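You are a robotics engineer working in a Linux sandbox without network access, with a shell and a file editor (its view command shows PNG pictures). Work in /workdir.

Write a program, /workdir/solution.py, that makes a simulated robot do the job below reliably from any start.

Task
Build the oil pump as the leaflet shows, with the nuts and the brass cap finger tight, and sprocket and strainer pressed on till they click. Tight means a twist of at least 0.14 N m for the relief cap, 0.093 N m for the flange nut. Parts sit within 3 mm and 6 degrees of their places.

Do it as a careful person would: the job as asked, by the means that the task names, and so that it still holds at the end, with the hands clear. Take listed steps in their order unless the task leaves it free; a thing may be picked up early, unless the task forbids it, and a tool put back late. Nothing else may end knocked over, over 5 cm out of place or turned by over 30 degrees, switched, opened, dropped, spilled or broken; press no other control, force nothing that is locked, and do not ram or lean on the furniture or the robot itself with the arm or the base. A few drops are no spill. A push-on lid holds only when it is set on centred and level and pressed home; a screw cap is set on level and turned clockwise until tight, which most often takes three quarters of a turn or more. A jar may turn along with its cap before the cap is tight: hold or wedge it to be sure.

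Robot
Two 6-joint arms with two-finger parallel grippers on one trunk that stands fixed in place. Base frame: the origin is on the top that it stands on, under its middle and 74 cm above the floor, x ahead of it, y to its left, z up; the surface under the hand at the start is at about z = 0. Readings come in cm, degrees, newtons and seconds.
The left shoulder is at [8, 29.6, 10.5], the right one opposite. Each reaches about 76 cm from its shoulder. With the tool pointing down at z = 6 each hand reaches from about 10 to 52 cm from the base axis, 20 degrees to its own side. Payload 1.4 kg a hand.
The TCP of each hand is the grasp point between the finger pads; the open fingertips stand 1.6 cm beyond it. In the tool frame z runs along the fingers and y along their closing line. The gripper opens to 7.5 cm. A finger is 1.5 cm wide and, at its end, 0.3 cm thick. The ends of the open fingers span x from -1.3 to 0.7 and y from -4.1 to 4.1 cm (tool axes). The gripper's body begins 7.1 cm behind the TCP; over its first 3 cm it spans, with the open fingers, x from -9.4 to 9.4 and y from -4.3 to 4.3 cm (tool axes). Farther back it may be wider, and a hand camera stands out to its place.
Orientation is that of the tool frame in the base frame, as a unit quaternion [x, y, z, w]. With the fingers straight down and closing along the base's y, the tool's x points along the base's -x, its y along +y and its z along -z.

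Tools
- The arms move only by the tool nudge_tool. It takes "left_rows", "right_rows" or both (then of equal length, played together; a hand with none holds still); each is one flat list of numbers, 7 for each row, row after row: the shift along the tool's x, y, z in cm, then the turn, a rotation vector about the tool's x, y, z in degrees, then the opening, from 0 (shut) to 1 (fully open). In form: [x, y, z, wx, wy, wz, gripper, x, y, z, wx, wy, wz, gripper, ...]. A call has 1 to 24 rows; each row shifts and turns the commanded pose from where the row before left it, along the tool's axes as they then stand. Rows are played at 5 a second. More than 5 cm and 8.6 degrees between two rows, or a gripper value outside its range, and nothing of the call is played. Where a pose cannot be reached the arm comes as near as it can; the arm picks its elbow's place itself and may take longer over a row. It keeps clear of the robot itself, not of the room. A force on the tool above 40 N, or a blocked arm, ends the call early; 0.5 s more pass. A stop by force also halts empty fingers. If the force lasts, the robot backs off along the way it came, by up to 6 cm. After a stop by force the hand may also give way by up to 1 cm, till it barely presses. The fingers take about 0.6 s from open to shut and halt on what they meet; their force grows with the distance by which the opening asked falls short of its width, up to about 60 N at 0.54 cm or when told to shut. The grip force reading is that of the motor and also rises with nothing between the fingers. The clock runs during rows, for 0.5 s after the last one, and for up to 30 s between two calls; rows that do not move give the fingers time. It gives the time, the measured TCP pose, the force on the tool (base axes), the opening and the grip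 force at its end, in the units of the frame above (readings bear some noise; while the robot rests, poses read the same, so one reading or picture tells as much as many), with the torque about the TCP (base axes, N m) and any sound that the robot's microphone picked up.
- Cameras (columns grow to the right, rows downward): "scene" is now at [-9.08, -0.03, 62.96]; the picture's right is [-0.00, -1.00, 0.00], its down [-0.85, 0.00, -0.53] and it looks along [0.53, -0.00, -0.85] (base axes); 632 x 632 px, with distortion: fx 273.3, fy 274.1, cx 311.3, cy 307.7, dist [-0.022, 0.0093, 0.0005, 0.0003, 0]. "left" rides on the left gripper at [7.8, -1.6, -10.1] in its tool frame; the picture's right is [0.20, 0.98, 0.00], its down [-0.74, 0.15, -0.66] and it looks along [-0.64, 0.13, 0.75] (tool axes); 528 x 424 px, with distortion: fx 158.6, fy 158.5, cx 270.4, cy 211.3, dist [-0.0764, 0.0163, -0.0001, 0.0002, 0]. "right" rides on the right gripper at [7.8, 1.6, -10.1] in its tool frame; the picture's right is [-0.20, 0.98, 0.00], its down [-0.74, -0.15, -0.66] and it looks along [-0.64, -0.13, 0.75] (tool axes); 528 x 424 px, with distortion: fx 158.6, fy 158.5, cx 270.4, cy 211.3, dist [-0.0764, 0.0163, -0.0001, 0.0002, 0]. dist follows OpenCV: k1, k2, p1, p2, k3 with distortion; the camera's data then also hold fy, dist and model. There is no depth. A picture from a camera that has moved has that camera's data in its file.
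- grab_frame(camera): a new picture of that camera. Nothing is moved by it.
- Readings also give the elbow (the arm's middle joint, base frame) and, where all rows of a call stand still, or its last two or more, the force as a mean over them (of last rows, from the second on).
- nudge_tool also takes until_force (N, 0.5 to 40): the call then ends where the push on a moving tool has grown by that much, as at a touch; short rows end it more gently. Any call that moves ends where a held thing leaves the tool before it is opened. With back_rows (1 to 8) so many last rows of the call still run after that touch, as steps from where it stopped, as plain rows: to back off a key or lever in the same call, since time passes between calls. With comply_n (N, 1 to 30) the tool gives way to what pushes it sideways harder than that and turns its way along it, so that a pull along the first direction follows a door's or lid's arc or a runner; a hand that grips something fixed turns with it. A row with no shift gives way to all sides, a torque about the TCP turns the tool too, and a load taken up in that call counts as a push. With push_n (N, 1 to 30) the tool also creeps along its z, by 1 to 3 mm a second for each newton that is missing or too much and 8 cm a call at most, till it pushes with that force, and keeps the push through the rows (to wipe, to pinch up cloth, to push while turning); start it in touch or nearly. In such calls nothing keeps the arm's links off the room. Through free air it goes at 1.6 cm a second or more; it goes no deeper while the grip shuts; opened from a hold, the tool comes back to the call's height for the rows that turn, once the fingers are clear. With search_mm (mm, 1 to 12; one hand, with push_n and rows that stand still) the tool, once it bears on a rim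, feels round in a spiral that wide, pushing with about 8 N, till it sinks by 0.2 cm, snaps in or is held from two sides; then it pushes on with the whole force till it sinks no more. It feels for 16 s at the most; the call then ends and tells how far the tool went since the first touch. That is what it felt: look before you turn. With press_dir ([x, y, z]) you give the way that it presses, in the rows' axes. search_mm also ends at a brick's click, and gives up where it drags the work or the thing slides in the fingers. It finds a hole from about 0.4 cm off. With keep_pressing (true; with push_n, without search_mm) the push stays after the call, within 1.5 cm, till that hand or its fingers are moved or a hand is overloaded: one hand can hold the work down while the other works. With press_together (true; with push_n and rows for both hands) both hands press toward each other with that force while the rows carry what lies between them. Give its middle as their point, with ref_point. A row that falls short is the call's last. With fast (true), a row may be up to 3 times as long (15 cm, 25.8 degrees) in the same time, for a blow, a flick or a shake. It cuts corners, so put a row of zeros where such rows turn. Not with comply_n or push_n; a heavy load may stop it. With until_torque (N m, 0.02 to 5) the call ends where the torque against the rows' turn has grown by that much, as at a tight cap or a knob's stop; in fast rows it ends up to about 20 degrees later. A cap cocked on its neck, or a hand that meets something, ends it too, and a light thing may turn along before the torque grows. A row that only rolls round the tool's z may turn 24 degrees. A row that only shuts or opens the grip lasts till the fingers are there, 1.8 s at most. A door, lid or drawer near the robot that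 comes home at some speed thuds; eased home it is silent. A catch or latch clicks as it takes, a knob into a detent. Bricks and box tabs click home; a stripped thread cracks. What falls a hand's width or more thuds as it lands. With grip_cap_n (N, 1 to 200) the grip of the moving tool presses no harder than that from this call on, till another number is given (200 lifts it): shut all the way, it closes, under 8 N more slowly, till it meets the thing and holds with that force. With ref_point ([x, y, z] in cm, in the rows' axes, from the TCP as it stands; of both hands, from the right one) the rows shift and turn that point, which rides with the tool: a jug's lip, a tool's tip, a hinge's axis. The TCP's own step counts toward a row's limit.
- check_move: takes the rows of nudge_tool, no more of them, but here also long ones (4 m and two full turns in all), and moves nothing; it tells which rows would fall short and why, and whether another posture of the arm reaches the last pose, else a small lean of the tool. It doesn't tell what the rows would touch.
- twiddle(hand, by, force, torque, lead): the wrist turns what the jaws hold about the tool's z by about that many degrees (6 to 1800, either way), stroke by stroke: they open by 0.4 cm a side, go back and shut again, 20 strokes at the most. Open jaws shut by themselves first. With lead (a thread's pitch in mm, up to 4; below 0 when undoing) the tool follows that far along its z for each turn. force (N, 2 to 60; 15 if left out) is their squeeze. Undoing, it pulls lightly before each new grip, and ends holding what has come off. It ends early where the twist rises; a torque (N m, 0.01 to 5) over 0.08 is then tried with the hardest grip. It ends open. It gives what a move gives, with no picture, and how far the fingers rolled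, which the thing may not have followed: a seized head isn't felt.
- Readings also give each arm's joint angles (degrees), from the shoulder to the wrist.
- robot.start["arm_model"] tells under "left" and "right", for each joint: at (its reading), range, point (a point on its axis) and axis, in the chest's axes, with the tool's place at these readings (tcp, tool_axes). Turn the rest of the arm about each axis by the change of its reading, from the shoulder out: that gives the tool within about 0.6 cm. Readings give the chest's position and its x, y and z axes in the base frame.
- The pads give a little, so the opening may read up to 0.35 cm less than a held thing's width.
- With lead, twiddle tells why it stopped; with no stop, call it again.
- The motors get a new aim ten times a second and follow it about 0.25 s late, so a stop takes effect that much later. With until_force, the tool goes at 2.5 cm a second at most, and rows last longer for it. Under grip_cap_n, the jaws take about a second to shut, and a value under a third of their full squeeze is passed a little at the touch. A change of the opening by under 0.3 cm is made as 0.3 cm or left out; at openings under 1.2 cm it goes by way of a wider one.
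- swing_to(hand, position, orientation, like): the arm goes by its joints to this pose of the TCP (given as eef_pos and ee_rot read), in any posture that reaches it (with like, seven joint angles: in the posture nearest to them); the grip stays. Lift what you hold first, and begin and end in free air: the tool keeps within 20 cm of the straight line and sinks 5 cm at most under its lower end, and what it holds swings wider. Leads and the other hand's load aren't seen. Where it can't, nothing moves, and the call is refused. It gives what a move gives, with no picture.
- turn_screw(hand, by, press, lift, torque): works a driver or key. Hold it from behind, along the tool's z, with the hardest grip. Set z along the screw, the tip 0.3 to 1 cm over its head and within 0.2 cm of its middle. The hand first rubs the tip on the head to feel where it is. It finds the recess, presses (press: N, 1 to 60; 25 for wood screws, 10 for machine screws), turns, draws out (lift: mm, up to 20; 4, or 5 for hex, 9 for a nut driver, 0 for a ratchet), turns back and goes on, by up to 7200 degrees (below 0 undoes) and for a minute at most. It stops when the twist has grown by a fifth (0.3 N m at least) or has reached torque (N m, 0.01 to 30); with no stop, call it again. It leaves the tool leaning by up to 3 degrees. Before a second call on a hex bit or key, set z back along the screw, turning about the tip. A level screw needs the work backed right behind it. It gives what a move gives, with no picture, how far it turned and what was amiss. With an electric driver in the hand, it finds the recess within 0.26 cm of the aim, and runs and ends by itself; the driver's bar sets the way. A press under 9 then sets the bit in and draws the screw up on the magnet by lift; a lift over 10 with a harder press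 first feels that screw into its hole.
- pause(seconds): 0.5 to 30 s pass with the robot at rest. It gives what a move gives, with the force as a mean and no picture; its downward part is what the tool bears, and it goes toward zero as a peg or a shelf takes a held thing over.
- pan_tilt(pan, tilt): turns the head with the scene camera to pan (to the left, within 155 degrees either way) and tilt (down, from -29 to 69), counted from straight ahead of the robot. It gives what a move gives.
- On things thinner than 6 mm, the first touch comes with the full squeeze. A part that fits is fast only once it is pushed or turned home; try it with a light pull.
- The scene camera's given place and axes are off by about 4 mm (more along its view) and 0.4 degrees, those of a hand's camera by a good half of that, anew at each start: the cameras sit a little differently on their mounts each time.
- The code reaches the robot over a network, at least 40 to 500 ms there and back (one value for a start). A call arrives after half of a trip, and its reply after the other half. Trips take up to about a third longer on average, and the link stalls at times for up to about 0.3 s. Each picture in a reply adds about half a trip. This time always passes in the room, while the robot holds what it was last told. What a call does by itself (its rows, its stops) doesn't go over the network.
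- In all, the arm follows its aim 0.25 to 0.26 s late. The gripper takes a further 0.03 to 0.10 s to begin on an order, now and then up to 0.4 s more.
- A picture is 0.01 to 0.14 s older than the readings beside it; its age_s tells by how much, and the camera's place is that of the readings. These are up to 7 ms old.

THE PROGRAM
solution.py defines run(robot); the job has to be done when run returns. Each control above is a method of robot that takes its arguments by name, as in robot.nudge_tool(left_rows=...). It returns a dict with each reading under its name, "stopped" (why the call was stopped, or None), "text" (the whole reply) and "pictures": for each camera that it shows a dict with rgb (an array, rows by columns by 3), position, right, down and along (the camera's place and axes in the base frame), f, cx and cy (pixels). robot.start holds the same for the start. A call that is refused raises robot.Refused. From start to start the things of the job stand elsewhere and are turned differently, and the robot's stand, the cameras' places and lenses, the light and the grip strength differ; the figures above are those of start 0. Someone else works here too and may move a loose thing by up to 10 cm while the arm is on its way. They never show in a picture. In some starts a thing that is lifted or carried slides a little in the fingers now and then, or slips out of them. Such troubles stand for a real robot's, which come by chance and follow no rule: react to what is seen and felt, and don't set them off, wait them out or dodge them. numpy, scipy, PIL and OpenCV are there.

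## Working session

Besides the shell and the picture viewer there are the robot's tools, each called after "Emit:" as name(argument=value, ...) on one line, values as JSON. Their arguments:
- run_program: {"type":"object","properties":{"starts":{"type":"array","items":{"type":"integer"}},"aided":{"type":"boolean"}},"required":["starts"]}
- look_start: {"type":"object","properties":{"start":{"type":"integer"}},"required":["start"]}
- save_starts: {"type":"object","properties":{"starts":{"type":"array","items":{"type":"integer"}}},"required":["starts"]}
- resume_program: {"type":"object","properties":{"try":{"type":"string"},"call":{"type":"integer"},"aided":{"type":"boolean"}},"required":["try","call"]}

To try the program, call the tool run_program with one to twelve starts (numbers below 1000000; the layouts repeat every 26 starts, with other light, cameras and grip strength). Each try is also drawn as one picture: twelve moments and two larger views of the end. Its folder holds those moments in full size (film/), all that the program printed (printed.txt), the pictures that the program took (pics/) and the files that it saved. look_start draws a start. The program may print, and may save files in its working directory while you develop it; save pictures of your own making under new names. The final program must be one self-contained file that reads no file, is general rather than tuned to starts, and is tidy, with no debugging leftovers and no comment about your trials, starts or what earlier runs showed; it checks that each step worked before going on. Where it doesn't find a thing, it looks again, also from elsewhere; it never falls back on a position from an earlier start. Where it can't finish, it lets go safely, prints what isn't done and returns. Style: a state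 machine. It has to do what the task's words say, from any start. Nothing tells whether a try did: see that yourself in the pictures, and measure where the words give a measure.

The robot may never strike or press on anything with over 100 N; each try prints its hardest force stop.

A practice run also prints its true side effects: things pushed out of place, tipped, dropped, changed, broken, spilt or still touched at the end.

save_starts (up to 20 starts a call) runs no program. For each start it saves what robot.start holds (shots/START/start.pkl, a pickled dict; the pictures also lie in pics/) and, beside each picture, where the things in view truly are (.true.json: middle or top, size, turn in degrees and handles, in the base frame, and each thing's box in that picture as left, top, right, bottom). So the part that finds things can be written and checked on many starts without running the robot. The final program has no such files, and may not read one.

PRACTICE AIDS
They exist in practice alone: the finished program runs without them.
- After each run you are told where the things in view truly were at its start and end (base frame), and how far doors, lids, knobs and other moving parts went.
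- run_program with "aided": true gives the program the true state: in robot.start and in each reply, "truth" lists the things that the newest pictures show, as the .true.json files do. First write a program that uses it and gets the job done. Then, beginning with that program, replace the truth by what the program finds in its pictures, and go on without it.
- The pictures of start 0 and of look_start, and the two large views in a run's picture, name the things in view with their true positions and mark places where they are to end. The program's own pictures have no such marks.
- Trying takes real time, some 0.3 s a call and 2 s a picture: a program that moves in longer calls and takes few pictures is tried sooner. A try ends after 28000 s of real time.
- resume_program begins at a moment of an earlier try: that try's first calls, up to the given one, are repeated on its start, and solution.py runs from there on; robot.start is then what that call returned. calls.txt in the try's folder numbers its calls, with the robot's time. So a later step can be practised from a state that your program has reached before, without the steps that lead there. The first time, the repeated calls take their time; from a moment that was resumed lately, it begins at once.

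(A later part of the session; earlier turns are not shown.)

```bash
cd /workdir && cat src/p6_arm.py src/p7_bench.py
```

```text
# ---------------------------------------------------------------------------
# An arm. Its readings come from its motors, so it learns how far the hand lies
# off them from the pictures that its camera takes of the pump body.
# ---------------------------------------------------------------------------

class Setback(Exception):
    """A step did not work out."""


class NoWay(Setback):
    """An arm cannot get to where it should go."""


class FellShort(Setback):
    """The robot ended a move early, to keep clear of itself."""


class Tightened(Setback):
    """A turning hand was stopped by the twist that it met."""


ROW_SHIFT, ROW_TURN, ROWS_IN_CALL = 4.0, 8.0, 24
HAND_MIDDLE = (-4.4, 0.0, -11.0)
SAG = np.array([0, 0.011, 0, 0.038, 0.06, 0])
SLACK = np.array([0.12, 0, 0, 0, 0.03, 0.065])
DRAG = np.array([0.1, 0.25, 0.15, 0.12, 0.12, 0.1])
JOINT_STIFFNESS = np.radians([80, 80, 80, 10, 10, 10])
# The errors: of the six joints' zeros, of the root's place and tilt, and of the hand in the present posture.
ZEROS, ROOT, POSTURE = slice(0, 6), slice(6, 11), slice(11, 17)
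ERROR_MEAN = np.r_[np.zeros(6), 0, 0, -0.35, 0, -0.8, np.zeros(6)]
ERROR_SPREAD = np.r_[1.2, 0.6, 0.9, 2.0, 1.8, 2.6, 1.0, 0.6, 0.2, 0.25, 0.3, 0.05, 0.05, 0.05, 0.2, 0.2, 0.2]


class Arm:
    def __init__(self, robot, readings, name):
        self.robot, self.readings, self.name, self.side = robot, readings, name, SIDE[name]
        self.mount = camera_mount(self.side)
        self.errors, self.doubt = ERROR_MEAN.copy(), covariance(ERROR_SPREAD)
        self.slack, self.drag = np.zeros(6), np.zeros(6)
        self.aim = self.joints
        self.opening = FULL_OPENING
        self.load = None
        self.heard_click = False
        self.knows_aim = False

    @property
    def joints(self):
        tool = shift(self.readings[self.name + "_eef_pos"])
        tool[:3, :3] = Rotation.from_quat(self.readings[self.name + "_ee_rot"]).as_matrix()
        solved = joints_for(self.side, tool)
        read = np.delete(self.readings[self.name + "_joint angles"], 2)
        return solved if np.abs(solved - read).max() < 3 else read

    @property
    def width(self):
        return self.readings[self.name + "_grip_width"]

    @property
    def pose(self):
        return self.pose_at(self.joints + self.slack)

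    @property
    def goal(self):
        return self.pose_at(self.aim + self.slack)

    @property
    def load_pose(self):
        return self.pose @ self.load.pose

    @property
    def is_parked(self):
        return length(self.aim - PARKED) < 1

    def _frames(self, errors):
        root = errors[ROOT]
        return (shift(root[:3]) @ turn_about(arm_root(self.side), (*root[3:], 0)),
                shift(errors[POSTURE][:3]) @ turn(errors[POSTURE][3:]))

    def _sag(self, joints):
        return -SAG * joint_motions(self.side, joints, HAND_MIDDLE)[..., 2]

    def pose_at(self, joints, errors=None):
        """Where the tool truly is at these motor angles."""
        errors = self.errors if errors is None else errors
        root, hand = self._frames(errors)
        return root @ link_frames(self.side, joints + errors[ZEROS] + self._sag(joints))[6] @ hand

    def joints_at(self, pose):
        """The motor angles that truly bring the tool to a pose, or to each of many."""
        root, hand = self._frames(self.errors)
        joints = joints_for(self.side, inverse(root) @ pose @ inverse(hand)) - self.errors[ZEROS]
        return joints - self._sag(joints)

    def balls_at(self, joints, opening, load=None):
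        carried = np.zeros((0, 4)) if load is None else load.balls()
        centres, radii = arm_balls(self.side, joints + self.errors[ZEROS] + self._sag(joints), opening, carried)
        return apply(self._frames(self.errors)[0], centres), radii

    def follow(self, waypoints, pace=ROW_SHIFT, **options):
        """Moves through motor angles, by at most pace cm a row."""
        path = [self.aim]
        for waypoint in np.clip(waypoints, JOINT_LEAST, JOINT_MOST):
            if np.isnan(waypoint).any():
                raise Setback(f"the {self.name} arm is too short")
            poses = link_frames(self.side, np.linspace(path[-1], waypoint, 9))[6]
            steps = inverse(poses[:-1]) @ poses[1:]
            size = max(np.linalg.norm(steps[:, :3, 3], axis=1).max() / pace,
                       np.linalg.norm(turn_of(steps), axis=1).max() / (ROW_TURN * (3 if "fast" in options else 1)))
            path.extend(np.linspace(path[-1], waypoint, int(8 * size) + 2)[1:])
        for first in range(0, len(path) - 1, ROWS_IN_CALL):
            self._play(np.array(path[first:first + ROWS_IN_CALL + 1]), options)

    def _play(self, path, options):
        poses = link_frames(self.side, path)[6]
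        steps = inverse(poses[:-1]) @ poses[1:]
        rows = np.c_[steps[:, :3, 3], turn_of(steps), np.full(len(steps), self.opening / FULL_OPENING)]
        before = self.joints
        reply = self.robot.nudge_tool(**{self.name + "_rows": rows.ravel().tolist()}, **options)
        self.readings.update(reply)
        after = self.joints
        passed = np.where(np.abs(path[1:] - path[-1]) > 0.6, path[1:], after)
        for change in np.diff(np.vstack([before, passed, after]), axis=0):
            self.slack = np.clip(self.slack - change, -SLACK, SLACK)
        for change in np.diff(path, axis=0):
            self.drag = np.clip(self.drag + change, -DRAG, DRAG)
        self._forget_posture(np.abs(after - before).sum())
        self.heard_click |= any(sound in str(reply.get("heard")) for sound in ("snap", "click"))
        self.aim = path[-1]
        if reply["stopped"] or "out of reach" in reply["text"]:
            self.aim, self.knows_aim = after, False
            short = re.search(r"row (\d+):[^)]*short by ([\d.]+) cm", reply["text"])
            if reply["stopped"]:
                raise (Tightened if "torque grew" in reply["stopped"] else Setback)(reply["stopped"])
            if short:
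                row = int(short[1])
                share = min(float(short[2]) / (length(rows[row - 1, :3]) + 0.01), 1)
                self.aim = path[row] + share * (path[row - 1] - path[row])
            raise FellShort(f"a move of the {self.name} arm fell short")

    def renew_aim(self):
        """Gives the motors a known aim; rows only change it, and a move that is cut short leaves it in doubt."""
        tool = link_frames(self.side, self.aim)[6]
        with contextlib.suppress(self.robot.Refused):
            self.readings.update(self.robot.swing_to(
                hand=self.name, position=tool[:3, 3].tolist(), like=list(self.readings[self.name + "_joint angles"]),
                orientation=Rotation.from_matrix(tool[:3, :3]).as_quat().tolist()))
            self.knows_aim = True

    def _forget_posture(self, travel):
        kept = np.ones(len(self.errors))
        kept[POSTURE] = math.exp(-0.1 - travel / 60)
        self.errors = self.errors * kept
        self.doubt = self.doubt * np.outer(kept, kept) + covariance(ERROR_SPREAD * np.sqrt(1 - kept ** 2))

    def move(self, *poses, pace=ROW_SHIFT, **options):
        """Moves the tool's goal through poses along straight lines."""
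        line = [self.goal]
        for pose in poses:
            start, step = line[-1], difference(line[-1], pose)
            number = int(max(length(step[:3]) / pace, length(step[3:]) / (3 * ROW_TURN)) * 1.03) + 1
            line += [moved(start, step * (k + 1) / number) for k in range(number)]
        self.follow(self.joints_at(np.array(line[1:])) - self.slack, pace, **options)

    def settle(self, pose, within=0.05, tries=5, point=(0, 0, 0)):
        """Corrects for the joints' friction till a point of the tool is where the pose puts it."""
        for _ in range(tries):
            miss = apply(pose, point) - apply(self.pose, point)
            if length(miss * (1, 1, 0.5)) < within and length(difference(self.pose, pose)[3:]) < 1.0:
                return
            wanted = self.joints_at(pose)
            needed = wanted - self.joints - self.slack
            wanted += np.where(np.abs(needed) > 0.04, np.sign(needed) * (SLACK + DRAG), self.drag - self.slack)
            self.follow([wanted + 0.85 * np.clip(self.aim - self.joints - self.drag, -2, 2)])

    def bear_down(self, point, force):
        """Aims the motors so that a point of the tool, which rests on something, presses straight down."""
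        joints = self.joints
        torques = -force * joint_motions(self.side, joints, point)[:, 2] / 100
        self.follow([joints + torques / JOINT_STIFFNESS], 0.6)

    def relax(self):
        with contextlib.suppress(FellShort):
            self.follow([self.joints])

    def set_opening(self, opening, **options):
        self.opening = float(np.clip(opening, 0, FULL_OPENING))
        self.follow([self.aim], **options)

    def _picture(self):
        view = View(self.robot.grab_frame(camera=self.name)["pictures"][self.name])
        view.pose = self.mount
        view.usable[int(view.centre[1] + 0.3 * view.focal[1]):] = 0
        return view

    def look(self):
        """A picture from the hand's camera, with the hand's own parts left out."""
        view = self._picture()
        for layer, _ in fingers(round(self.width, 1)).layers:
            corners = np.vstack(layer.rings())
            if layer.low == FINGER[0][0]:
                corners = np.r_[corners, corners - (0, 0, 1.7)]
            cv2.fillConvexPoly(view.usable, cv2.convexHull(np.round(view.project(corners)).astype(np.int32)), 0)
        view.usable = cv2.erode(view.usable, np.ones((3, 3), np.uint8))
        view.pose = self.pose @ self.mount
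        return view

    def find_camera(self):
        """Finds how the camera sits on the hand from pictures of the fingers."""
        views, shapes = [], []
        for opening in (FULL_OPENING, 1.2, 3.4):
            self.set_opening(opening)
            views.append(self._picture())
            shapes.append(fingers(round(self.width, 2)))
        found = fit(shapes, np.eye(4), views, (0.17, 0.17, 0.17, 0.12, 0.12, 0.12), shift(views[0].eye),
                    reaches=(6, 5, 3, 2, 1.5, 1.5))
        if found.support > 0.4:
            self.mount = inverse(found.pose) @ self.mount

    def _slopes(self, frame):
        """How a thing would seem to stray, along and about a frame's axes, with each of the errors."""
        joints, tool = self.joints + self.slack, self.pose
        return np.column_stack([straying(frame, tool @ inverse(self.pose_at(joints, self.errors + 0.01 * nudge)) @ frame)
                                for nudge in np.eye(len(self.errors))]) / 0.01

    def doubt_about(self, frame):
        """The covariance with which a thing in a frame may seem to stray, for all that the arm knows."""
        slopes = self._slopes(frame)
        return slopes @ self.doubt @ slopes.T

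    def take_bearings(self, view, body, others=()):
        """Learns from where the pump body shows in a fresh view, and corrects the view's pose."""
        tool, slopes = self.pose, self._slopes(body)
        doubt = slopes @ self.doubt @ slopes.T
        found = fit(BODY, body, [view], doubt, body, others)
        if found.support < 0.62 or np.trace(doubt[:3, :3]) > 0.1:
            found = max(found, best_fit(BODY, [body], view, doubt, body, others), key=lambda one: one.support)
        if found.support < 0.5 or found.count < 80:
            return False
        gain = self.doubt @ slopes.T @ np.linalg.inv(doubt)
        self.errors = self.errors + gain @ straying(body, found.pose)
        self.doubt = self.doubt - gain @ (doubt - found.doubt) @ gain.T
        self.errors += gain @ (straying(body, found.pose) - straying(body, tool @ inverse(self.pose) @ body))
        view.pose = self.pose @ self.mount
        return True
# ---------------------------------------------------------------------------
# The bench: what stands on it, and ways for the arms between those things
# ---------------------------------------------------------------------------

ROOM_ON_THE_WAY, LEAST_ROOM = 1.5, 0.6
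CRUISING_HEIGHT = 6.0


class Bench:
    def __init__(self, arms):
        self.arms = arms
        self.body = None
        self.feet = [Thing(ARM_FOOT, shift(arm_root(arm.side) * (1, 1, 0)), leeway=0.5) for arm in arms]
        self.fixed = [Thing(POLE_FOOT, np.eye(4))]
        self.bounds = [Thing(POLE, np.eye(4))]
        self.loose = []
        self.setbacks = 0

    def shapes(self, *but):
        return [thing.shape for thing in self.fixed + self.loose if thing not in but]

    def in_workplace(self, points):
        return np.all(np.abs(apply(inverse(self.body.pose), points)[..., :2]) < WORKPLACE, -1)

    def room_at(self, points, *but):
        """How far some points are from the nearest thing."""
        return np.min([thing.solid.distance(apply(inverse(thing.pose), points))
                       for thing in self.fixed + self.loose + self.feet if thing not in but], 0)

    def clearance(self, arm, joints, opening, load=None, ignore=()):
        """How near the arm comes to anything at each of some sets of motor angles, up to a few cm."""
        postures = np.atleast_2d(np.nan_to_num(joints))
        centres, radii = arm.balls_at(postures, opening, load)
        radii = np.broadcast_to(radii, centres.shape[:-1])
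        gaps = np.minimum(centres[..., 2] - radii, 3.0)
        upper_arm = unit(centres[:, 1:2] - centres[:, :1])
        from_shoulder = centres - centres[:, :1] + 8 * upper_arm
        from_itself = np.minimum(np.linalg.norm(np.cross(from_shoulder, upper_arm), axis=-1) - 4.8,
                                 np.linalg.norm(from_shoulder, axis=-1) - 7.3) - radii
        gaps[:, LINK_BALLS:] = np.minimum(gaps, from_itself)[:, LINK_BALLS:]
        for thing in self.fixed + self.loose + self.feet + self.bounds:
            near = np.linalg.norm(centres - thing.middle, axis=-1) - radii < thing.solid.radius + 3.0
            near[:, :UPPER_ARM_BALLS] &= thing not in self.feet
            if thing not in ignore and near.any():
                distance = thing.solid.distance(apply(inverse(thing.pose), centres[near]))
                gaps[near] = np.minimum(gaps[near], distance - radii[near] - thing.leeway)
        for other in self.arms:
            if other is not arm:
                places, sizes = other.balls_at(PARKED, FULL_OPENING)
                distance, nearest = cKDTree(places).query(centres, distance_upper_bound=14)
                gaps = np.minimum(gaps, distance - np.r_[sizes, 0][nearest] - radii - 1.5)
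        least, by_trunk = gaps.min(1), centres[:, LINK_BALLS:, 0].min(1) < 20
        least[by_trunk] = np.minimum(least[by_trunk], guard_gap(arm.side, postures[by_trunk], opening))
        return np.where(np.isnan(joints).any(-1), -np.inf, least)

    def route(self, arm, goal):
        """Waypoints, as motor angles, for a way to the goal that passes over the parts and clear of everything."""
        ends, opening = np.array([arm.aim, goal]), arm.width if arm.load else max(arm.width, arm.opening)
        room_at_ends = self.clearance(arm, ends, opening, arm.load)
        tools = link_frames(arm.side, ends)[6]
        centres, radii = arm.balls_at(ends, opening, arm.load)
        climbs = np.maximum(CRUISING_HEIGHT - (centres[..., 2] - radii).min(1), 0)

        def is_clear(a, b, room, widening=0.1):
            path = np.linspace(a, b, int(np.abs(b - a) @ (1, 1, 1, 0.5, 0.4, 0.3) / 2.5) + 3)
            away = np.abs(path[:, None] - ends).max(-1)
            needed = np.minimum((room_at_ends - 0.15 + widening * away).min(1), room)
            return np.all(self.clearance(arm, path, opening, arm.load) >= needed)

        @lru_cache
        def above(end, rise, room):
            """The nearest posture above an end that has room all round and a clear way to it, or else the end."""
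            frame = shift(tools[end, :3, 3]) @ turn_z(arm.side * ends[end, 0])
            out, aside, lean = combinations((0, -2, -5, -9, -14, 3, 7), (0, -3, 3, -7, 7), (0, 10, -10, 20, 35))
            poses = frame @ shift(out, aside, climbs[end] + rise) @ turn_y(-lean) @ inverse(frame) @ tools[end]
            postures = joints_for(arm.side, poses[np.argsort(np.hypot(out, aside) + np.abs(lean) / 8)])
            postures = postures[ease(postures) > min(0, ease(ends[end]) - 1)]
            postures = postures[self.clearance(arm, postures, opening, arm.load) > room][:40]
            return next((joints for widening in (0.1, 0.025, 0) for joints in postures
                         if is_clear(ends[end], joints, room, widening)), ends[end])

        for room, share, rise in itertools.product((ROOM_ON_THE_WAY, LEAST_ROOM), (0, 0.3, 0.6, 1.0), (0, 3, 7, 12)):
            first, last = above(0, rise, room), above(1, rise, room)
            inner = [joints + share * np.r_[0, (DRAWN_IN - joints)[1:5], 0] for joints in (first, last)]
            for way in ([first, np.mean(inner, 0), last], [first, *inner, last]) if share else ([first, last],):
                if all(is_clear(a, b, room) for a, b in zip(way, way[1:])):
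                    return [b for a, b in zip([ends[0], *way], way) if min(length(b - a), length(b - goal)) > 0.1] + [goal]
        raise NoWay(f"the {arm.name} arm has no free way")

    def has_way(self, arm, goal):
        try:
            return bool(self.route(arm, arm.joints_at(goal)))
        except NoWay:
            return False

    def park(self, *but):
        for arm in self.arms:
            if arm not in but and not arm.is_parked:
                arm.follow(self.route(arm, PARKED))

    def travel(self, arm, goal):
        """Takes the arm to a pose, with the other one parked."""
        self.park(arm)
        joints = arm.joints_at(goal)
        if not ease(joints) > -1:
            raise Setback(f"the {arm.name} arm does not reach its goal")
        arm.follow(self.route(arm, joints), 2.5 if arm.load else ROW_SHIFT)
        if not arm.knows_aim:
            arm.renew_aim()
```

```bash
cd /workdir && cat src/p8_plan.py src/p90_lookout.py
```

```text
# ---------------------------------------------------------------------------
# Choosing a hand and a grip that serve both where a part lies and where it goes
# ---------------------------------------------------------------------------

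STAND_OFF, TURNING_STAND_OFF = 3.5, 3.0
LEAST_EASE, FOLDED = 4.0, 148.0
LOOK_AHEAD, LOOKING_HEIGHT = 14, 9.5
HANDOVER = np.array([30.0, 0.0, 0.0])
FINGERTIP = np.array([0.15, 0.0, 1.5])
SLIDING_WAY = 7.0
LIFT = shift(0, 0, 2.0)


def pad_point(depth):
    return np.array([0.1 - 0.25 * depth, 0.0, 1.05 - depth])


def backed_off(tool, distance=STAND_OFF):
    return tool @ shift(0, 0, -distance)


@lru_cache(maxsize=None)
def grips(kind):
    """The tool's poses in a part's frame that grip it, with the width and the merit of each, and whether it is sure."""
    found = []
    for hold, lean, depth in itertools.product(kind.holds, np.arange(-180, 180, 7.5), (0, 0.35, 0.8, 1.3)):
        tool = turn_y(-lean) @ POINTING_DOWN @ shift(-pad_point(depth))
        tools = shift(hold.offset, 0, hold.height) @ turn_z(np.array(hold.sides)) @ tool
        balls = np.vstack([finger_balls(hold.width + 0.2), hand_balls(0, hold.width)])
        way_in = backed_off(tools[0], np.linspace(-0.1, STAND_OFF, 8))
        if np.all(kind.solid.distance(apply(way_in, balls[:, :3])) > balls[:, 3]):
            merit = hold.merit + 1.5 * min(depth, 0.8) - abs(lean - 8) / 12
            found += [(tool, hold.width, merit, hold.merit > -1.5 and 0 <= lean <= kind.lean) for tool in tools]
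    return tuple(np.array(column) for column in zip(*found))


def comfort(arm, *tools, straight=False):
    """How well the arm takes up each of some tool poses, if need be with a straight wrist, and further ones by them."""
    joints = arm.joints_at(tools[0])
    spare = np.where(straight & (np.abs(joints[..., 4] - 90) > 25), 0, ease(joints))
    for more in tools[1:]:
        able = spare > LEAST_EASE
        spare[able] = np.minimum(spare[able], ease(arm.joints_at(more[able])) + LEAST_EASE / 2)
    merit = np.minimum(spare, 15) / 8 - np.abs(joints[..., 4] - 90) / 25 - (joints[..., 5] / 80) ** 2
    merit -= np.maximum(joints[..., 2] + joints[..., 3] / 2 - FOLDED, 0) / 8
    return np.where(spare > LEAST_EASE, merit, -np.inf)


@dataclass
class Grasp:
    arm: Arm
    tool: np.ndarray
    width: float
    opening: float
    target: np.ndarray
    merit: float


@dataclass
class Errand:
    """The poses to any of which a part is to go, the stations by it that it has to pass, and whether in a sure grip."""
    targets: np.ndarray
    stations: tuple = ()
    sure: bool = False


def free_opening(bench, arm, tool, width, thing):
    """The widest useful opening with which the hand can go in to a thing or out from it, or None."""
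    way = arm.joints_at(np.r_[backed_off(tool, np.linspace(0, STAND_OFF, 4)), [LIFT @ tool]])
    for spare in (1.8, 1.1, 0.6):
        if all(bench.clearance(arm, way, width + extra, ignore=[thing]).min() > 0.05 for extra in (spare, 0)):
            return min(width + spare, FULL_OPENING)
    return None


def choose_grasp(bench, thing, errand, arms, start=None):
    """The best grasp that does an errand with a thing, or would do it from a start; or None.

    After setbacks it is less particular about which is the best, so that it does not try the same again.
    """
    tools, widths, merits, sure = grips(thing.kind)
    tools, widths, merits = (column[sure >= errand.sure] for column in (tools, widths, merits))
    random, whim = np.random.default_rng(bench.setbacks), np.clip((bench.setbacks - 1) / 4, 0, 1)
    options = []
    for arm in arms:
        picks = (thing.pose if start is None else start) @ tools
        taking = random.normal(merits + random.normal(0, 3 * whim), whim) + comfort(arm, picks, backed_off(picks), LIFT @ picks)
        for width in np.unique(widths):
            some = np.flatnonzero(np.isfinite(taking) & (widths == width) & (picks[:, 2, 2] < -0.3))
            some = some[bench.clearance(arm, arm.joints_at(picks[some]), width + 0.6, ignore=[thing]) > 0.05]
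            places = errand.targets @ tools[some, None]
            further = [errand.targets @ station @ tools[some, None] for station in errand.stations]
            placing = comfort(arm, places, LIFT @ places, backed_off(places), *further, straight=errand.sure)
            total = taking[some, None] + 1.5 * placing
            order = np.argsort(-total, axis=None)[:np.isfinite(total).sum()]
            options += itertools.islice(
                (Grasp(arm, tools[some[g]], width, opening, errand.targets[t], total[g, t])
                 for g, t in clear_ones(bench, arm, places, order, width + 0.6, thing)
                 for opening in [free_opening(bench, arm, picks[some[g]], width, thing)]
                 if opening and all(free_opening(bench, arm, ends[g, t], width, thing) for ends in (places, *further[1:]))), 1)
    return max(options, key=lambda grasp: grasp.merit, default=None)


def clear_ones(bench, arm, tools, order, opening, thing):
    """Yields, in the given order, the indices of those tool poses at which the arm touches nothing."""
    for first in range(0, min(len(order), 6000), 150):
        index = np.unravel_index(order[first:first + 150], tools.shape[:-2])
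        clear = bench.clearance(arm, arm.joints_at(tools[index]), opening, ignore=[thing]) > 0.05
        yield from np.transpose(index)[clear]


def resting_places(bench, thing, start):
    """Yields, for one free spot on the bench after another, poses in which a thing from a start can be laid there."""
    tilt = float(tilt_of(start))
    spin = turn_y(-tilt) @ turn_z(-bearing(start[:3, 2])) @ shift(-apply(start, thing.solid.middle)) @ start
    spots = np.column_stack(combinations(np.arange(14, 55, 3.0), np.arange(-40, 57, 3.0), [0.5]))
    spots = spots[bench.in_workplace(spots) & (bench.room_at(spots, thing) > 4)]
    outline = apply(inverse(thing.pose), thing.balls()[:, :3])
    given = []
    for spot, rest in itertools.product(sorted(spots, key=lambda spot: length(spot - HANDOVER)), thing.kind.tilts):
        if rest > tilt + 10 or len(given) > 20 or any(rest == other and length(spot - near) < 8 for near, other in given):
            continue
        poses = turn_z(np.array(ALL_ROUND)) @ turn_y(rest) @ spin
        poses = shift(*spot[:2], -apply(poses[0], thing.solid.corners)[:, 2].min()) @ poses
        poses = poses[bench.room_at(apply(poses, outline), thing).min(1) > 2]
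        if len(poses) >= 4:
            given.append((spot, rest))
            yield poses


def choose_place(bench, grasp, start):
    """Where the part in the hand, which was taken from a start, can be laid on the bench."""
    arm, thing = grasp.arm, grasp.arm.load
    for poses in resting_places(bench, thing, start):
        tools = poses @ grasp.tool
        merits = comfort(arm, tools, LIFT @ tools, backed_off(tools))
        for k in np.argsort(-merits)[:np.isfinite(merits).sum()]:
            if free_opening(bench, arm, tools[k], grasp.width, thing):
                return poses[k]
    return start


def choose_relay(bench, thing, errand, arms):
    """A grasp that lays a thing elsewhere on the bench, so that a hand can do the errand from there; or None.

    Where the errand will take any grip, another lie is worth a try even if it is not that good.
    """
    if not (choose_grasp(bench, thing, Errand(thing.pose[None]), arms)
            and choose_grasp(bench, thing, errand, bench.arms, errand.targets[0])):
        return None
    fallback = None
    for poses in resting_places(bench, thing, thing.pose):
        for _ in range(8 if tilt_of(poses[0]) > 10 or thing.kind is LID else 2):
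            grasp = choose_grasp(bench, thing, Errand(poses), arms) if len(poses) else None
            if grasp is None:
                break
            if choose_grasp(bench, thing, errand, bench.arms, grasp.target):
                return grasp
            if fallback is None and length(difference(thing.pose, grasp.target) * (1, 1, 1, 0.2, 0.2, 0.2)) > 12:
                fallback = grasp
            poses = poses[np.linalg.norm(turn_of(poses @ inverse(grasp.target)), axis=1) > 20]
    return None if errand.sure else fallback


def touch_points(thing):
    """Where fingertips get a purchase on top of a thing: in the mouths of its widest bores, or else over its holds."""
    bores = [layer for layer, _ in thing.solid.layers if layer.hole and not 20 < tilt_of(thing.pose) < 160]
    spots = [(*bore_.outline.mean(0), 0) for bore_ in bores if np.ptp(bore_.outline[:, 1]) > 1]
    for spot in apply(thing.pose, spots or [(hold.offset, 0, hold.height) for hold in thing.kind.holds]):
        near = [z for x, y, z in apply(thing.pose, thing.solid.points) if math.dist((x, y), spot[:2]) < 1.2]
        yield np.array([*spot[:2], max(near, default=spot[2])])


def choose_slide(bench, thing, arms):
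    """A touch of the shut fingers' tips on top of a thing that slides it to where a hand can grip it; or None."""
    leans, rolls = combinations(np.arange(0, 71, 5), (0, 90, -90))
    ways = np.c_[circle(SLIDING_WAY, corners=16), np.zeros(16)]
    for way in sorted(ways, key=lambda way: length(thing.middle + way - HANDOVER)):
        slides = shift(np.linspace(0, way, 8))
        target = slides[-1] @ thing.pose
        room = bench.room_at(apply(slides, thing.balls()[:, :3]), thing).min(1)
        if room.min() < min(room[0], 1) - 0.1 or not choose_grasp(bench, thing, Errand(target[None]), bench.arms, target):
            continue
        options = []
        for arm, point in itertools.product(arms, touch_points(thing)):
            tools = (shift(point) @ turn_z(bearing(point - arm_root(arm.side)))
                     @ turn_y(-leans) @ POINTING_DOWN @ turn_z(rolls) @ shift(-FINGERTIP))
            merits = comfort(arm, tools, LIFT @ tools, slides[-1] @ tools) - leans / 10
            options += [Grasp(arm, inverse(thing.pose) @ tool, 0.0, 0.0, target, merit) for tool, merit in zip(tools, merits)
                        if np.isfinite(merit) and bench.clearance(arm, arm.joints_at(slides @ tool), 0, ignore=[thing]).min() > 0.2]
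        if options:
            return max(options, key=lambda grasp: grasp.merit)
    return None


def choose_turning(bench, thing, seat):
    """A grasp for turning a part about its seat, and the headings between which the hand can turn it."""
    tools, widths, merits, _ = grips(thing.kind)
    headings = np.arange(0, 720, 5)
    options = []
    for arm, k in itertools.product(bench.arms, np.flatnonzero((tools[:, 1, 1] > 0.99) & (tools[:, 2, 2] < -0.7))):
        places = seat @ turn_z(headings) @ tools[k]
        opening = widths[k] * 1.16 + 0.8
        free = np.isfinite(comfort(arm, places, shift(0, 0, TURNING_STAND_OFF) @ places))
        free[free] = bench.clearance(arm, arm.joints_at(places[free]), opening, ignore=[thing]) > 0.2
        for run, in ndimage.find_objects(ndimage.label(free)[0]):
            least, most = headings[run][[0, -1]]
            merit = merits[k] + min(most - least, 195) / 30 - (180 - tilt_of(tools[k])) / 10 - arm.is_parked / 2
            if most - least >= 70:
                options.append((Grasp(arm, tools[k], widths[k], opening, seat, merit), least, most))
    if not options:
        raise Setback(f"no hand has room to turn the {thing.kind.name}")
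    return max(options, key=lambda option: option[0].merit)


def viewpoints(bench, point, arms, used=()):
    """Yields arms and tool poses, the best first, whose camera sees a point from other sides than the used eyes."""
    distances, turns, pitches = combinations((20, 23, 30, 40), np.arange(-75, 76, 15), np.arange(-15, 56, 5))
    probes = np.r_[np.c_[circle(2.0, *point[:2], corners=4), np.full(4, point[2])], [point + 3 * UP]]
    screens = [thing for thing in bench.fixed + bench.loose + bench.feet if 4 < length(thing.middle - point) < 35]
    options = []
    for arm in arms:
        headings = bearing(point - arm_root(arm.side)) + turns
        cameras = shift(point) @ turn_z(headings) @ turn_y(-pitches - LOOK_AHEAD) @ shift(0, 0, distances)
        tools = cameras @ turn_y(LOOK_AHEAD) @ POINTING_DOWN @ shift(-arm.mount[:3, 3])
        merits = comfort(arm, tools) - np.abs(turns) / 30 - np.abs(pitches - 18) / 10 - distances / 3 - arm.is_parked
        for eye in used:
            merits -= np.maximum(45 - np.abs(wrap(headings - bearing(point - eye))), 0) / 8
        some = np.flatnonzero(np.isfinite(merits) & (tools[:, 2, 3] > LOOKING_HEIGHT))
        some = some[bench.clearance(arm, arm.joints_at(tools[some]), FULL_OPENING) > ROOM_ON_THE_WAY]
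        for k in some[np.argsort(-merits[some])[:60]]:
            sight = probes + np.linspace(0.02, 0.7, 24)[:, None, None] * (cameras[k, :3, 3] - probes)
            hidden = sum(thing.solid.contains(apply(inverse(thing.pose), sight)).any(0) for thing in screens)
            options.append((merits[k] - 6 * np.mean(hidden > 0), arm, tools[k]))
    for _, arm, tool in sorted(options, key=lambda option: -option[0]):
        yield arm, tool
# ---------------------------------------------------------------------------
# Looking: from the head for leads, then from a hand to tell what lies there
# ---------------------------------------------------------------------------

HEAD_TILT = 54
MOST_VIEWS = 4
RACKS = ((LARGE_RACK, shift(-26.06, 4.06, 0)), (SMALL_RACK, shift(26.0, 4.3, 0)))


class Lookout:
    def __init__(self, robot, bench):
        self.robot, self.bench = robot, bench
        self.leads, self.visited = [], []

    def overview(self, pan):
        self.robot.pan_tilt(pan=pan, tilt=HEAD_TILT)
        view = View(self.robot.grab_frame(camera="scene")["pictures"]["scene"])
        for arm in self.bench.arms:
            view.leave_out(*arm.balls_at(arm.joints, FULL_OPENING))
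        return view

    def find_fixtures(self):
        """Finds the pump body, the racks that flank it and the leaflet, with the arms swung aside if need be."""
        bench = self.bench
        for swing, pan in itertools.product((0, -35, 30), (20, -20, 55)):
            for arm in bench.arms:
                arm.follow([PARKED + (swing, 0, 0, 0, 0, 0)])
            body = find_body(self.overview(pan))
            view = self.overview(pan if body is None else bearing(body[:3, 3]))
            body = find_body(view)
            leaflet = None if body is None else find_leaflet(view, body)
            if leaflet is not None:
                bench.body = Thing(BODY, body)
                bench.fixed += [bench.body, Thing(LEAFLET, leaflet, leeway=0.7)]
                bench.fixed += [Thing(rack, body @ pose, leeway=0.2) for rack, pose in RACKS]
                bench.bounds.append(Thing(BACK_WALL, body))
                return
        raise Setback("the pump body and the leaflet are not to be seen")

    def look(self, arm, bearings_within=28.0):
        """A view from a hand, which takes its bearings from the pump body if that is near."""
        view, body = arm.look(), self.bench.body
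        if length(view.eye - body.middle) < bearings_within:
            carried = [(arm.load.solid, arm.load_pose)] if arm.load else []
            arm.take_bearings(view, body.pose, self.bench.shapes(body) + carried)
        return view

    def face(self, point, arms, used=()):
        """Brings a hand's camera before a point; gives its arm, or None if no arm gets there."""
        for arm, tool in itertools.islice(viewpoints(self.bench, point, arms, used), 0, 12, 4):
            arm.opening = FULL_OPENING
            try:
                self.bench.travel(arm, tool)
                return arm
            except NoWay:
                continue
        return None

    def walk_round_body(self, arm):
        """Lets an arm take its bearings from three sides."""
        eyes = []
        while len(eyes) < 3 and self.face(self.bench.body.middle, [arm], eyes):
            eyes.append(self.look(arm, np.inf).eye)

    def fixtures(self):
        return [thing.shape for thing in self.bench.fixed + self.bench.feet]

    def note_leads(self, view, reach):
        """Notes the places of blobs that no known thing explains; gives the mask of what is hidden."""
        unseen = blind_spots(view, self.fixtures(), 0.6) | hidden_by(view, [thing.shape for thing in self.bench.loose], 1.2)
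        self.leads += [place for _, place in blobs(view, unseen)
                       if self.bench.in_workplace(place) and length(place - view.eye) < reach]
        return unseen

    def inspect(self, place, arms, kinds):
        """Finds out anew what lies at a place. Gives the arm that looked, and the parts."""
        self.visited.append(place)
        arm = self.face(place, arms)
        if arm is None:
            return None, []
        view, parts = self.look(arm), []
        self.refit_racks(view, place)
        if blob_at(view, blind_spots(view, self.fixtures(), 0.3), place) is not None:
            parts = self.make_out(arm, [view], place, [kind for kind in KINDS if kind in kinds])
        self.bench.loose = parts + [thing for thing in self.bench.loose if length((thing.middle - place)[:2]) > 2
                                    and all(length(thing.middle - part.middle) > 2.2 for part in parts)]
        self.note_leads(view, 35)
        return arm, parts

    def make_out(self, arm, views, place, kinds):
        """Looks from a second side, and from more while in doubt, to tell the parts at a place."""
        findings = []
        for turn_ in range(MOST_VIEWS):
            if turn_ != 1 and self.face(place, [arm], [view.eye for view in views]):
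                views.append(self.look(arm))
            first = turn_ % len(views)
            parts = find_parts(views[first:] + views[:first], place, kinds, self.fixtures())
            findings += [parts] * bool(parts)
            if (parts and parts[0].certain) or (turn_ and not findings):
                return parts
        return findings[-1]

    def refit_racks(self, view, place):
        for thing in self.bench.fixed:
            if thing.solid in (LARGE_RACK, SMALL_RACK) and length(thing.middle - place) < thing.solid.radius + 8:
                found = best_fit(thing.solid, [thing.pose], view, (0.5, 0.5, 0.02, 0.02, 0.02, 0.7),
                                 others=self.bench.shapes(thing), tries=1000)
                if found.support > 0.5 and found.count > 60:
                    thing.pose = found.pose

    def missing(self, kinds, certain=False):
        """Those of the kinds, some of which may be listed more than once, that are not known to lie about."""
        return Counter(kinds) - Counter(thing.kind for thing in self.bench.loose if thing.certain >= certain)

    def in_doubt(self, kinds):
        """Whether a part of these kinds may lie elsewhere than it is thought to."""
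        return self.missing(kinds, certain=True) or self.bench.setbacks > 3

    def follow_leads(self, kinds):
        while self.in_doubt(kinds):
            self.leads = [lead for lead in self.leads
                          if all(length((lead - place)[:2]) > 2.5 for place in self.visited)
                          and all(length((lead - thing.middle)[:2]) > max(2.0, thing.solid.radius * 0.7)
                                  for thing in self.bench.loose)]
            if not self.leads:
                return
            last = self.visited[-1] if self.visited else self.bench.body.middle
            self.inspect(min(self.leads, key=lambda lead: length(lead - last)), self.bench.arms, kinds)

    def search(self, kinds):
        """Follows up all leads, and then looks over the whole workplace, till parts of these kinds are known."""
        bench = self.bench
        bench.park()
        self.leads, self.visited = [], []
        view = self.overview(bearing(bench.body.middle))
        unseen = self.note_leads(view, np.inf)
        self.follow_leads(kinds)
        grid = np.column_stack(combinations(np.arange(-48, 49, 16), (-26, -12, 2, 16), [PART_LEVEL]))
        grid = apply(bench.body.pose, grid)
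        hidden = view.sample(view.project(grid), cv2.blur(unseen.astype(np.float32), (41, 41)))
        sweep = list(grid[np.argsort(-hidden)])
        too_many = Counter(thing.kind for thing in bench.loose) - Counter(kinds)
        for thing in sorted(bench.loose, key=lambda thing: -thing.support):
            sweep.insert(0 if thing.kind in too_many else 10, thing.middle)
        while sweep and self.missing(kinds):
            self.inspect(sweep.pop(0), bench.arms, kinds)
            self.follow_leads(kinds)
```

```bash
cd /workdir && cat src/p4_view.py src/p35_kinds.py
```

```text
# ---------------------------------------------------------------------------
# Pictures, and fitting shapes to the edges in them
# ---------------------------------------------------------------------------

EDGE_CONTRAST = 5.0
DIRECTIONS = 12


class View:
    """A picture with its camera; pose takes the camera's frame to the base frame."""

    def __init__(self, picture):
        self.rgb = np.asarray(picture["rgb"])
        self.image = cv2.GaussianBlur(self.rgb.astype(np.float32), (0, 0), 0.6)
        self.image *= np.clip(150 / np.percentile(self.image[:len(self.image) * 3 // 5], 70), 0.8, 1.8)
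        self.focal = np.array([picture["f"], picture.get("fy", picture["f"])])
        self.centre = np.array([picture["cx"], picture["cy"]]) - 0.5
        self.lens = np.array(picture.get("dist", np.zeros(5)), float)
        axes = np.column_stack([picture["right"], picture["down"], picture["along"]])
        self.pose = shift(picture["position"])
        self.pose[:3, :3] = Rotation.from_matrix(axes).as_matrix()
        self.usable = np.zeros(self.rgb.shape[:2], np.uint8)
        self.usable[3:-3, 3:-3] = 1

    @property
    def eye(self):
        return self.pose[:3, 3]

    def project(self, points):
        local = (np.asarray(points, float) - self.eye) @ self.pose[:3, :3]
        depth = np.maximum(local[..., 2], 1e-3)
        x, y = (np.clip(local[..., k] / depth, -4, 4) for k in (0, 1))
        k1, k2, p1, p2, k3 = self.lens
        r2 = x * x + y * y
        gain = 1 + r2 * (k1 + r2 * (k2 + r2 * k3))
        bent = np.stack([x * gain + 2 * p1 * x * y + p2 * (r2 + 2 * x * x),
                         y * gain + p1 * (r2 + 2 * y * y) + 2 * p2 * x * y], -1)
        return bent * self.focal + self.centre

    def rays(self, pixels):
        flat = ((np.asarray(pixels, float) - self.centre) / self.focal).reshape(-1, 1, 2)
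        flat = cv2.undistortPointsIter(flat, np.eye(3), self.lens, None, None, (cv2.TERM_CRITERIA_COUNT, 30, 0))
        return unit(np.c_[flat[:, 0], np.ones(len(flat))]) @ self.pose[:3, :3].T

    def on_level(self, pixels, height):
        rays = self.rays(pixels)
        return self.eye + rays * ((height - self.eye[2]) / np.minimum(rays[:, 2:], -1e-3))

    def places(self, height):
        """For every pixel the point that it shows at a height."""
        high, wide = self.usable.shape
        rows, columns = combinations(np.arange(1.5, high, 4), np.arange(1.5, wide, 4))
        return cv2.resize(self.on_level(np.c_[columns, rows], height).reshape(len(set(rows)), -1, 3), (wide, high))

    def sample(self, pixels, image=None, smooth=cv2.INTER_LINEAR):
        """Values of an image at pixels, which are given as an array of two dimensions or three."""
        image = self.image if image is None else image
        grid = np.asarray(pixels, np.float32)
        if grid.size == 0:
            return np.zeros(grid.shape[:-1] + image.shape[2:], image.dtype)
        values = cv2.remap(image, grid.reshape(len(grid), -1, 2), None, smooth)
        return values.reshape(grid.shape[:-1] + image.shape[2:])

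    def shows(self, pixels):
        return self.sample(pixels, self.usable, cv2.INTER_NEAREST) > 0

    @cached_property
    def colours(self):
        """How much greyer (less green), warmer (red against blue) and lighter each pixel is than the bench."""
        red, green, blue = np.moveaxis(np.log(self.image + 6), -1, 0)
        colours = np.stack([(red + blue) / 2 - green, red - blue, green], -1)
        bench = (np.abs(colours[..., 0] + 0.14) < 0.06) & (np.abs(colours[..., 1]) < 0.35) & (green > 4.2)
        return colours - (np.median(colours[bench], 0) if bench.sum() > 2000 else np.float32((-0.13, 0, 4.9)))

    @cached_property
    def foreground(self):
        """For each pixel the colour of the part that it may show, or -1 for the bare bench or the blue plate."""
        soft = cv2.GaussianBlur(np.log(self.image + 25), (0, 0), 0.7)
        slope = np.hypot(*(contrast(cv2.Scharr(soft, -1, *order, scale=1 / 32)) for order in ((1, 0), (0, 1))))
        edges = slope > 0.022 + 3 * np.percentile(slope[self.usable > 0], 25)
        greyer, warmer, lighter = np.moveaxis(cv2.GaussianBlur(self.colours, (0, 0), 1), -1, 0)
        blue = warmer < -0.45
        marked = ~grown(~grown(edges, 2), 3) & ~grown(blue, 3)
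        marked |= ~blue & ((np.abs(greyer) > 0.065) | (warmer > 0.3) | (lighter < -1.1))
        holes, _ = ndimage.label(~marked)
        marked |= np.bincount(holes.ravel())[holes] < 150
        colour = np.where(warmer < 0.4, GREY, np.where(greyer > 0.3 * warmer, RED, BRASS))
        return np.where(marked, colour, -1)

    def polygons(self, solid, pose):
        """Convex polygons, in whole pixels, that together cover a solid."""
        points = apply(pose, np.vstack(solid.pieces))
        ahead = unit(points - self.eye) @ self.pose[:3, 2] > 0.3
        pixels = np.round(self.project(points)).astype(np.int32)
        piece = np.repeat(np.arange(len(solid.pieces)), [len(piece) for piece in solid.pieces])
        return [cv2.convexHull(pixels[ahead & (piece == number)]) for number in np.unique(piece[ahead])]

    def covered_by(self, shapes):
        mask = np.zeros_like(self.usable)
        for solid, pose in shapes:
            for polygon in self.polygons(solid, pose):
                cv2.fillConvexPoly(mask, polygon, 1)
        return mask > 0

    def leave_out(self, centres, radii):
        """Marks the pixels that some balls cover as not usable."""
        for centre, radius in zip(centres, radii):
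            if (centre - self.eye) @ self.pose[:3, 2] > radius:
                rim = apply(shift(centre) @ turn(turn_between(UP, unit(centre - self.eye))),
                            np.c_[circle(1.1 * radius, corners=12), np.zeros(12)])
                cv2.fillConvexPoly(self.usable, cv2.convexHull(self.project(rim).clip(-9999, 9999).astype(np.int32)), 0)

    @cached_property
    def edge_distances(self):
        """For each of the directions, every pixel's distance from an edge whose normal points that way."""
        soft = cv2.GaussianBlur(self.image, (0, 0), 0.6)
        dx, dy = (cv2.Scharr(soft, -1, *order, scale=1 / 32) for order in ((1, 0), (0, 1)))
        xx, yy = contrast(dx) ** 2, contrast(dy) ** 2
        angle = np.arctan2(contrast(dx + dy) ** 2 - xx - yy, xx - yy) / 2
        size = np.sqrt(xx + yy) * 100
        edges = cv2.Canny((size * np.cos(angle)).astype(np.int16), (size * np.sin(angle)).astype(np.int16),
                          70 * EDGE_CONTRAST, 130 * EDGE_CONTRAST, L2gradient=True) > 0
        sector = angle / np.pi * DIRECTIONS
        maps = [edges & (np.abs(wrap(sector - k, DIRECTIONS)) < 1.2) for k in range(DIRECTIONS)]
        maps = np.stack([cv2.distanceTransform((~m).astype(np.uint8), cv2.DIST_L2, 3) for m in maps])
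        return np.minimum(maps, 100)


class Outline:
    """The edges of a solid as one view should show them."""

    def __init__(self, view, solid, pose, others=()):
        index = solid.edges_seen_from(apply(inverse(pose), view.eye))
        self.whole = len(index)
        index = index[view.shows(view.project(apply(pose, solid.points[index])))]
        for other, other_pose in others:
            back = inverse(other_pose)
            index = index[~other.hides(apply(back @ pose, solid.points[index]), apply(back, view.eye))]
        self.view, self.index = view, index
        self.points, self.along, self.dark_on_left = solid.points[index], solid.along[index], solid.dark_on_left[index]

    def place(self, pose):
        """The points in the base frame, their pixels, and the edges' directions and normals there."""
        points = apply(pose, self.points)
        pixels = self.view.project(points)
        along = unit(self.view.project(points + 0.02 * self.along @ pose[:3, :3].T) - pixels)
        return points, pixels, along, along[:, ::-1] * (1, -1)

    def measure(self, pose, reach):
        """Looks across each edge for the picture's edge.

        Gives the points, the pixels that each moves across its edge per cm, the way
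        to the edge in pixels, and a weight that is zero where there is none.
        """
        points, pixels, along, normals = self.place(pose)
        offsets = np.arange(-reach - 1.5, reach + 1.51, 0.5)
        lines = pixels[:, None] + offsets[:, None] * normals[:, None]
        profile = sum(self.view.sample(lines + side * along[:, None], smooth=cv2.INTER_CUBIC)
                      for side in (-0.8, 0, 0.8)) / 3
        change = profile[:, 2:] - profile[:, :-2]
        slope = contrast(change) * self.view.shows(lines[:, 1:-1])
        before, here, after = slope[:, :-2], slope[:, 1:-1], slope[:, 2:]
        strength = here ** 2 / (here ** 2 + EDGE_CONTRAST ** 2)
        peaks = (here > before) & (here >= after) & (before > 0) & (after > 0)
        peaks[self.dark_on_left] &= change[self.dark_on_left, 1:-1].sum(-1) < 0
        merit = peaks * strength * here ** 0.3 * np.exp(-0.7 * (offsets[2:-2] / reach) ** 2)
        best = np.arange(len(points)), merit.argmax(1)
        bend = np.minimum(before[best] - 2 * here[best] + after[best], -1e-6)
        way = offsets[2:-2][best[1]] + 0.25 * np.clip((before[best] - after[best]) / bend, -1, 1)
        gain = np.stack([np.sum((self.view.project(points + step) - pixels) * normals, 1) / 0.01
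                         for step in np.eye(3) * 0.01], 1)
        return points, gain, way, strength[best] * peaks[best]


def contrast(change):
    """The size of a colour difference, with hue counted more than brightness."""
    grey = change.mean(-1)
    return np.sqrt(grey ** 2 + 2.0 * np.sum((change - grey[..., None]) ** 2, -1))


def grown(mask, pixels):
    return cv2.dilate(mask.astype(np.uint8), np.ones((2 * pixels + 1,) * 2, np.uint8)) > 0


def covariance(doubt):
    return np.asarray(doubt, float) if np.ndim(doubt) == 2 else np.diag(np.square(doubt))


@dataclass
class Fit:
    pose: np.ndarray
    support: float
    count: int
    doubt: np.ndarray


def fit(solid, pose, views, doubt, pivot=None, others=(), reaches=(4, 3, 2, 1.5, 1.5), expected=None):
    """Moves a solid (or one for each view) till its edges lie on those of the views.

    doubt tells how far it may be off the expected pose: along the axes of pivot in cm,
    then about them in degrees, or as a covariance. support is the share of its edges found.
    """
    shapes = solid if isinstance(solid, list) else [solid] * len(views)
    expected = pose if expected is None else expected
    pivot = shift(expected[:3, 3]) if pivot is None else pivot
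    back = inverse(pivot)
    stiffness = np.linalg.inv(covariance(doubt))
    information, support, count = stiffness, 0.0, 0
    for round_, reach in enumerate(reaches):
        if round_ % 2 == 0:
            outlines = [Outline(view, shape, pose, others) for view, shape in zip(views, shapes)]
            outlines = [outline for outline in outlines if len(outline.points) > 3]
        if not outlines:
            return Fit(pose, 0.0, 0, covariance(doubt))
        measured = [outline.measure(pose, reach) for outline in outlines]
        points, gain, way, weight = (np.concatenate(column) for column in zip(*measured))
        gain = gain @ pivot[:3, :3]
        slopes = np.c_[gain, np.radians(np.cross(apply(back, points), gain))]
        strayed = straying(pivot, pose @ inverse(expected) @ pivot)
        step = np.zeros(6)
        for scale in np.array([1.0, 0.6, 0.4, 0.3, 0.3]) * reach:
            trust = weight / (1 + ((way - slopes @ step) / scale) ** 2) ** 2 / max(1.0, reach / 2) ** 2
            information = slopes.T @ (slopes * trust[:, None]) + stiffness
            step = np.linalg.solve(information, slopes.T @ (trust * way) - stiffness @ strayed)
        pose = pivot @ shift(step[:3]) @ turn(step[3:]) @ back @ pose
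        support, count = float(np.mean(weight * np.exp(-((way - slopes @ step) / 0.9) ** 2))), len(way)
    return Fit(pose, support, count, np.linalg.inv(information))


def search(solid, pose, view, doubt, pivot=None, others=(), tries=3000, keep=4):
    """The few distinct poses, within about twice the doubt, whose edges lie nearest to those of the view."""
    outline = Outline(view, solid, pose, others)
    if len(outline.points) < 4:
        return [pose]
    random = np.random.default_rng(0)
    pivot = shift(pose[:3, 3]) if pivot is None else pivot
    local = inverse(pivot) @ pose
    some = random.permutation(len(outline.points))[:120]
    ends = apply(local, np.r_[outline.points[some], outline.points[some] + 0.05 * outline.along[some]])
    limit = np.array(view.usable.shape[::-1]) - 1

    def distances(steps):
        turns = pivot[:3, :3] @ Rotation.from_rotvec(steps[:, 3:], degrees=True).as_matrix()
        placed = ends @ turns.transpose(0, 2, 1) + apply(pivot, steps[:, :3])[:, None]
        pixels, ahead = np.split(view.project(placed), 2, axis=1)
        along = ahead - pixels
        sector = np.round(np.arctan2(-along[..., 0], along[..., 1]) / np.pi * DIRECTIONS).astype(int)
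        cell = np.clip(np.round(pixels).astype(int), 0, limit)
        return pixels, view.edge_distances[sector % DIRECTIONS, cell[..., 1], cell[..., 0]]

    scale = np.linalg.cholesky(covariance(doubt)).T
    steps = random.normal(size=(tries, 6)) @ scale
    pixels, gaps = distances(steps)
    scatter = float(np.median(np.linalg.norm(pixels - pixels.mean(0), axis=-1)))
    for share, survivors in ((0.3, 30), (0.15, 16), (0.07, 8), (0.0, keep)):
        tolerance = max(1.2, share * scatter)
        merit = np.mean(1 / (1 + (gaps / tolerance) ** 2), 1)
        best = []
        while len(best) < survivors and merit.max() > 0:
            best.append(merit.argmax())
            merit[np.abs(pixels[:, :12] - pixels[best[-1], :12]).mean((1, 2)) < max(1.0, tolerance / 3)] = 0
        steps = steps[best]
        if share:
            brood = np.repeat(steps, tries // 3 // len(steps), 0)
            steps = np.r_[steps, brood + random.normal(size=brood.shape) @ scale * share]
            pixels, gaps = distances(steps)
    return [pivot @ shift(step[:3]) @ turn(step[3:]) @ local for step in steps]
# ---------------------------------------------------------------------------
# The parts: where each may be gripped, and where it belongs
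# ---------------------------------------------------------------------------

ALL_ROUND = tuple(range(0, 360, 15))
FLATS, CORNERS = ALL_ROUND[::4], ALL_ROUND[2::4]
FIRST_TURN = 75


@dataclass
class Hold:
    """A place to grip a part: its height and width there, how well it serves, and from which sides."""
    height: float
    width: float
    merit: float = 0.0
    sides: tuple = ALL_ROUND
    offset: float = 0.0


GREY, BRASS, RED = range(3)


@dataclass(eq=False)
class Kind:
    """A kind of part, with the tilts at which it can lie.

    It looks the same after each turn by period, or after any turn if that is 0. A grip that leans
    away from its axis by more than lean is not sure to stand a push.
    """
    name: str
    solid: Solid
    period: float
    tilts: tuple
    holds: tuple
    colour: int = GREY
    squeeze: float = 60.0
    lean: float = 30.0

    @cached_property
    def resting_poses(self):
        """For each tilt, poses of all headings with the part's middle over the origin."""
        groups = []
        for tilt in self.tilts:
            headings = np.arange(0, 360 if tilt % 180 else self.period or 1, 12)
            poses = turn_z(headings) @ turn_y(tilt) @ turn_z(self.period / 2) @ shift(-self.solid.middle)
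            groups.append(shift(0, 0, -apply(poses[0], self.solid.corners)[:, 2].min()) @ poses)
        return groups


LONG = Kind("long shaft gear", LONG_GEAR, 36, (0, 90, 109), (Hold(5.3, 1.4), Hold(6.6, 1.0, -0.5), Hold(2.4, 3.7, -3)), lean=40)
SHORT = Kind("short shaft gear", SHORT_GEAR, 36, (0, 49, 90, 133), (Hold(4.35, 1.4), Hold(2.9, 3.7, -3)))
LID = Kind("pump cover", COVER, 360, (0, 180), tuple(Hold(1.65, 2.35, -abs(x), (0, 180), x) for x in (0, 1.2, -1.2)))
FLANGE_NUT = Kind("flange nut", NUT, 60, (0, 100, 180), (Hold(0.98, 1.29, 0, FLATS), Hold(0.98, 1.49, -4, CORNERS)), BRASS, 40)
RELIEF_PISTON = Kind("relief piston", PISTON, 0, (0, 90), (Hold(3.7, 0.6), Hold(1.5, 1.36, -2)))
RELIEF_SPRING = Kind("relief spring", SPRING, 0, (0, 90), (Hold(2.1, 1.2), Hold(1.3, 1.2, -1)), RED, 20)
RELIEF_CAP = Kind("relief cap", CAP, 60, (0, 90, 180), (Hold(1.9, 2.63, 0, FLATS), Hold(1.9, 3.04, -4, CORNERS)), BRASS)
DRIVE = Kind("drive sprocket", SPROCKET, 20, (0, 180), (Hold(1.1, 2.16),), lean=40)
FILTER = Kind("oil strainer", STRAINER, 0, (76, 88, 180), (Hold(6.95, 4.8), Hold(3.4, 1.6, -2)), lean=55)
KINDS = (LONG, SHORT, LID, FLANGE_NUT, RELIEF_PISTON, RELIEF_SPRING, RELIEF_CAP, DRIVE, FILTER)


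@dataclass(eq=False)
class Step:
    """A step of the leaflet.

    With its foot above clear the part touches nothing, below mouth it is guided, and at rest it
    needs a click or turning to get home. force is the most that it is pushed with (N). A thread
    has a pitch (cm) and is turned till its twist has grown by torque (N m).
    """
    kind: Kind
    place: tuple
    clear: float
    mouth: float
    rest: float
    home: float
    force: float = 8.0
    clicks: bool = False
    pitch: float = 0.0
    torque: float = 0.0

    @property
    def stations(self):
        """The poses beside its seat, in the seat's frame, that the part has to be brought to."""
        return shift(0, 0, self.clear + 0.8 - self.home), turn_z(-FIRST_TURN * bool(self.pitch))


STEPS = (Step(LONG, SHAFTS[0], 4.8, 3.4, 1.2, 1.2, 14),
         Step(SHORT, SHAFTS[1], 4.8, 3.4, 1.2, 1.2, 14),
         Step(LID, (0, 0), 8.6, 7.0, 4.8, 4.8, 14),
         *(Step(FLANGE_NUT, stud, 6.95, 6.95, 6.35, 5.6, pitch=0.125, torque=0.2) for stud in STUDS),
         Step(RELIEF_PISTON, VALVE, 5.57, 5.57, 2.6, 2.6, 26),
         Step(RELIEF_SPRING, VALVE, 6.8, 6.8, 4.6, 4.6, 5),
         Step(RELIEF_CAP, VALVE, 7.3, 5.7, 5.5, 4.83, pitch=0.15, torque=0.3),
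         Step(DRIVE, SHAFTS[0], 8.6, 8.6, 7.2, 7.1, 34, clicks=True),
         Step(FILTER, PORT, 4.8, 4.8, 3.45, 3.3, 34, clicks=True))


@dataclass(eq=False)
class Thing:
    """Something on the bench, which the arms keep leeway from; while it is carried, its pose is in the tool frame."""
    solid: Solid
    pose: np.ndarray
    kind: Kind = None
    support: float = 1.0
    certain: bool = True
    leeway: float = 0.0

    @property
    def middle(self):
        return apply(self.pose, self.solid.middle)

    @property
    def shape(self):
        return self.solid, self.pose

    def balls(self):
        points = self.solid.points[np.linspace(0, len(self.solid.points) - 1, 40).astype(int)]
        return np.c_[apply(self.pose, points), np.zeros(len(points))]
```

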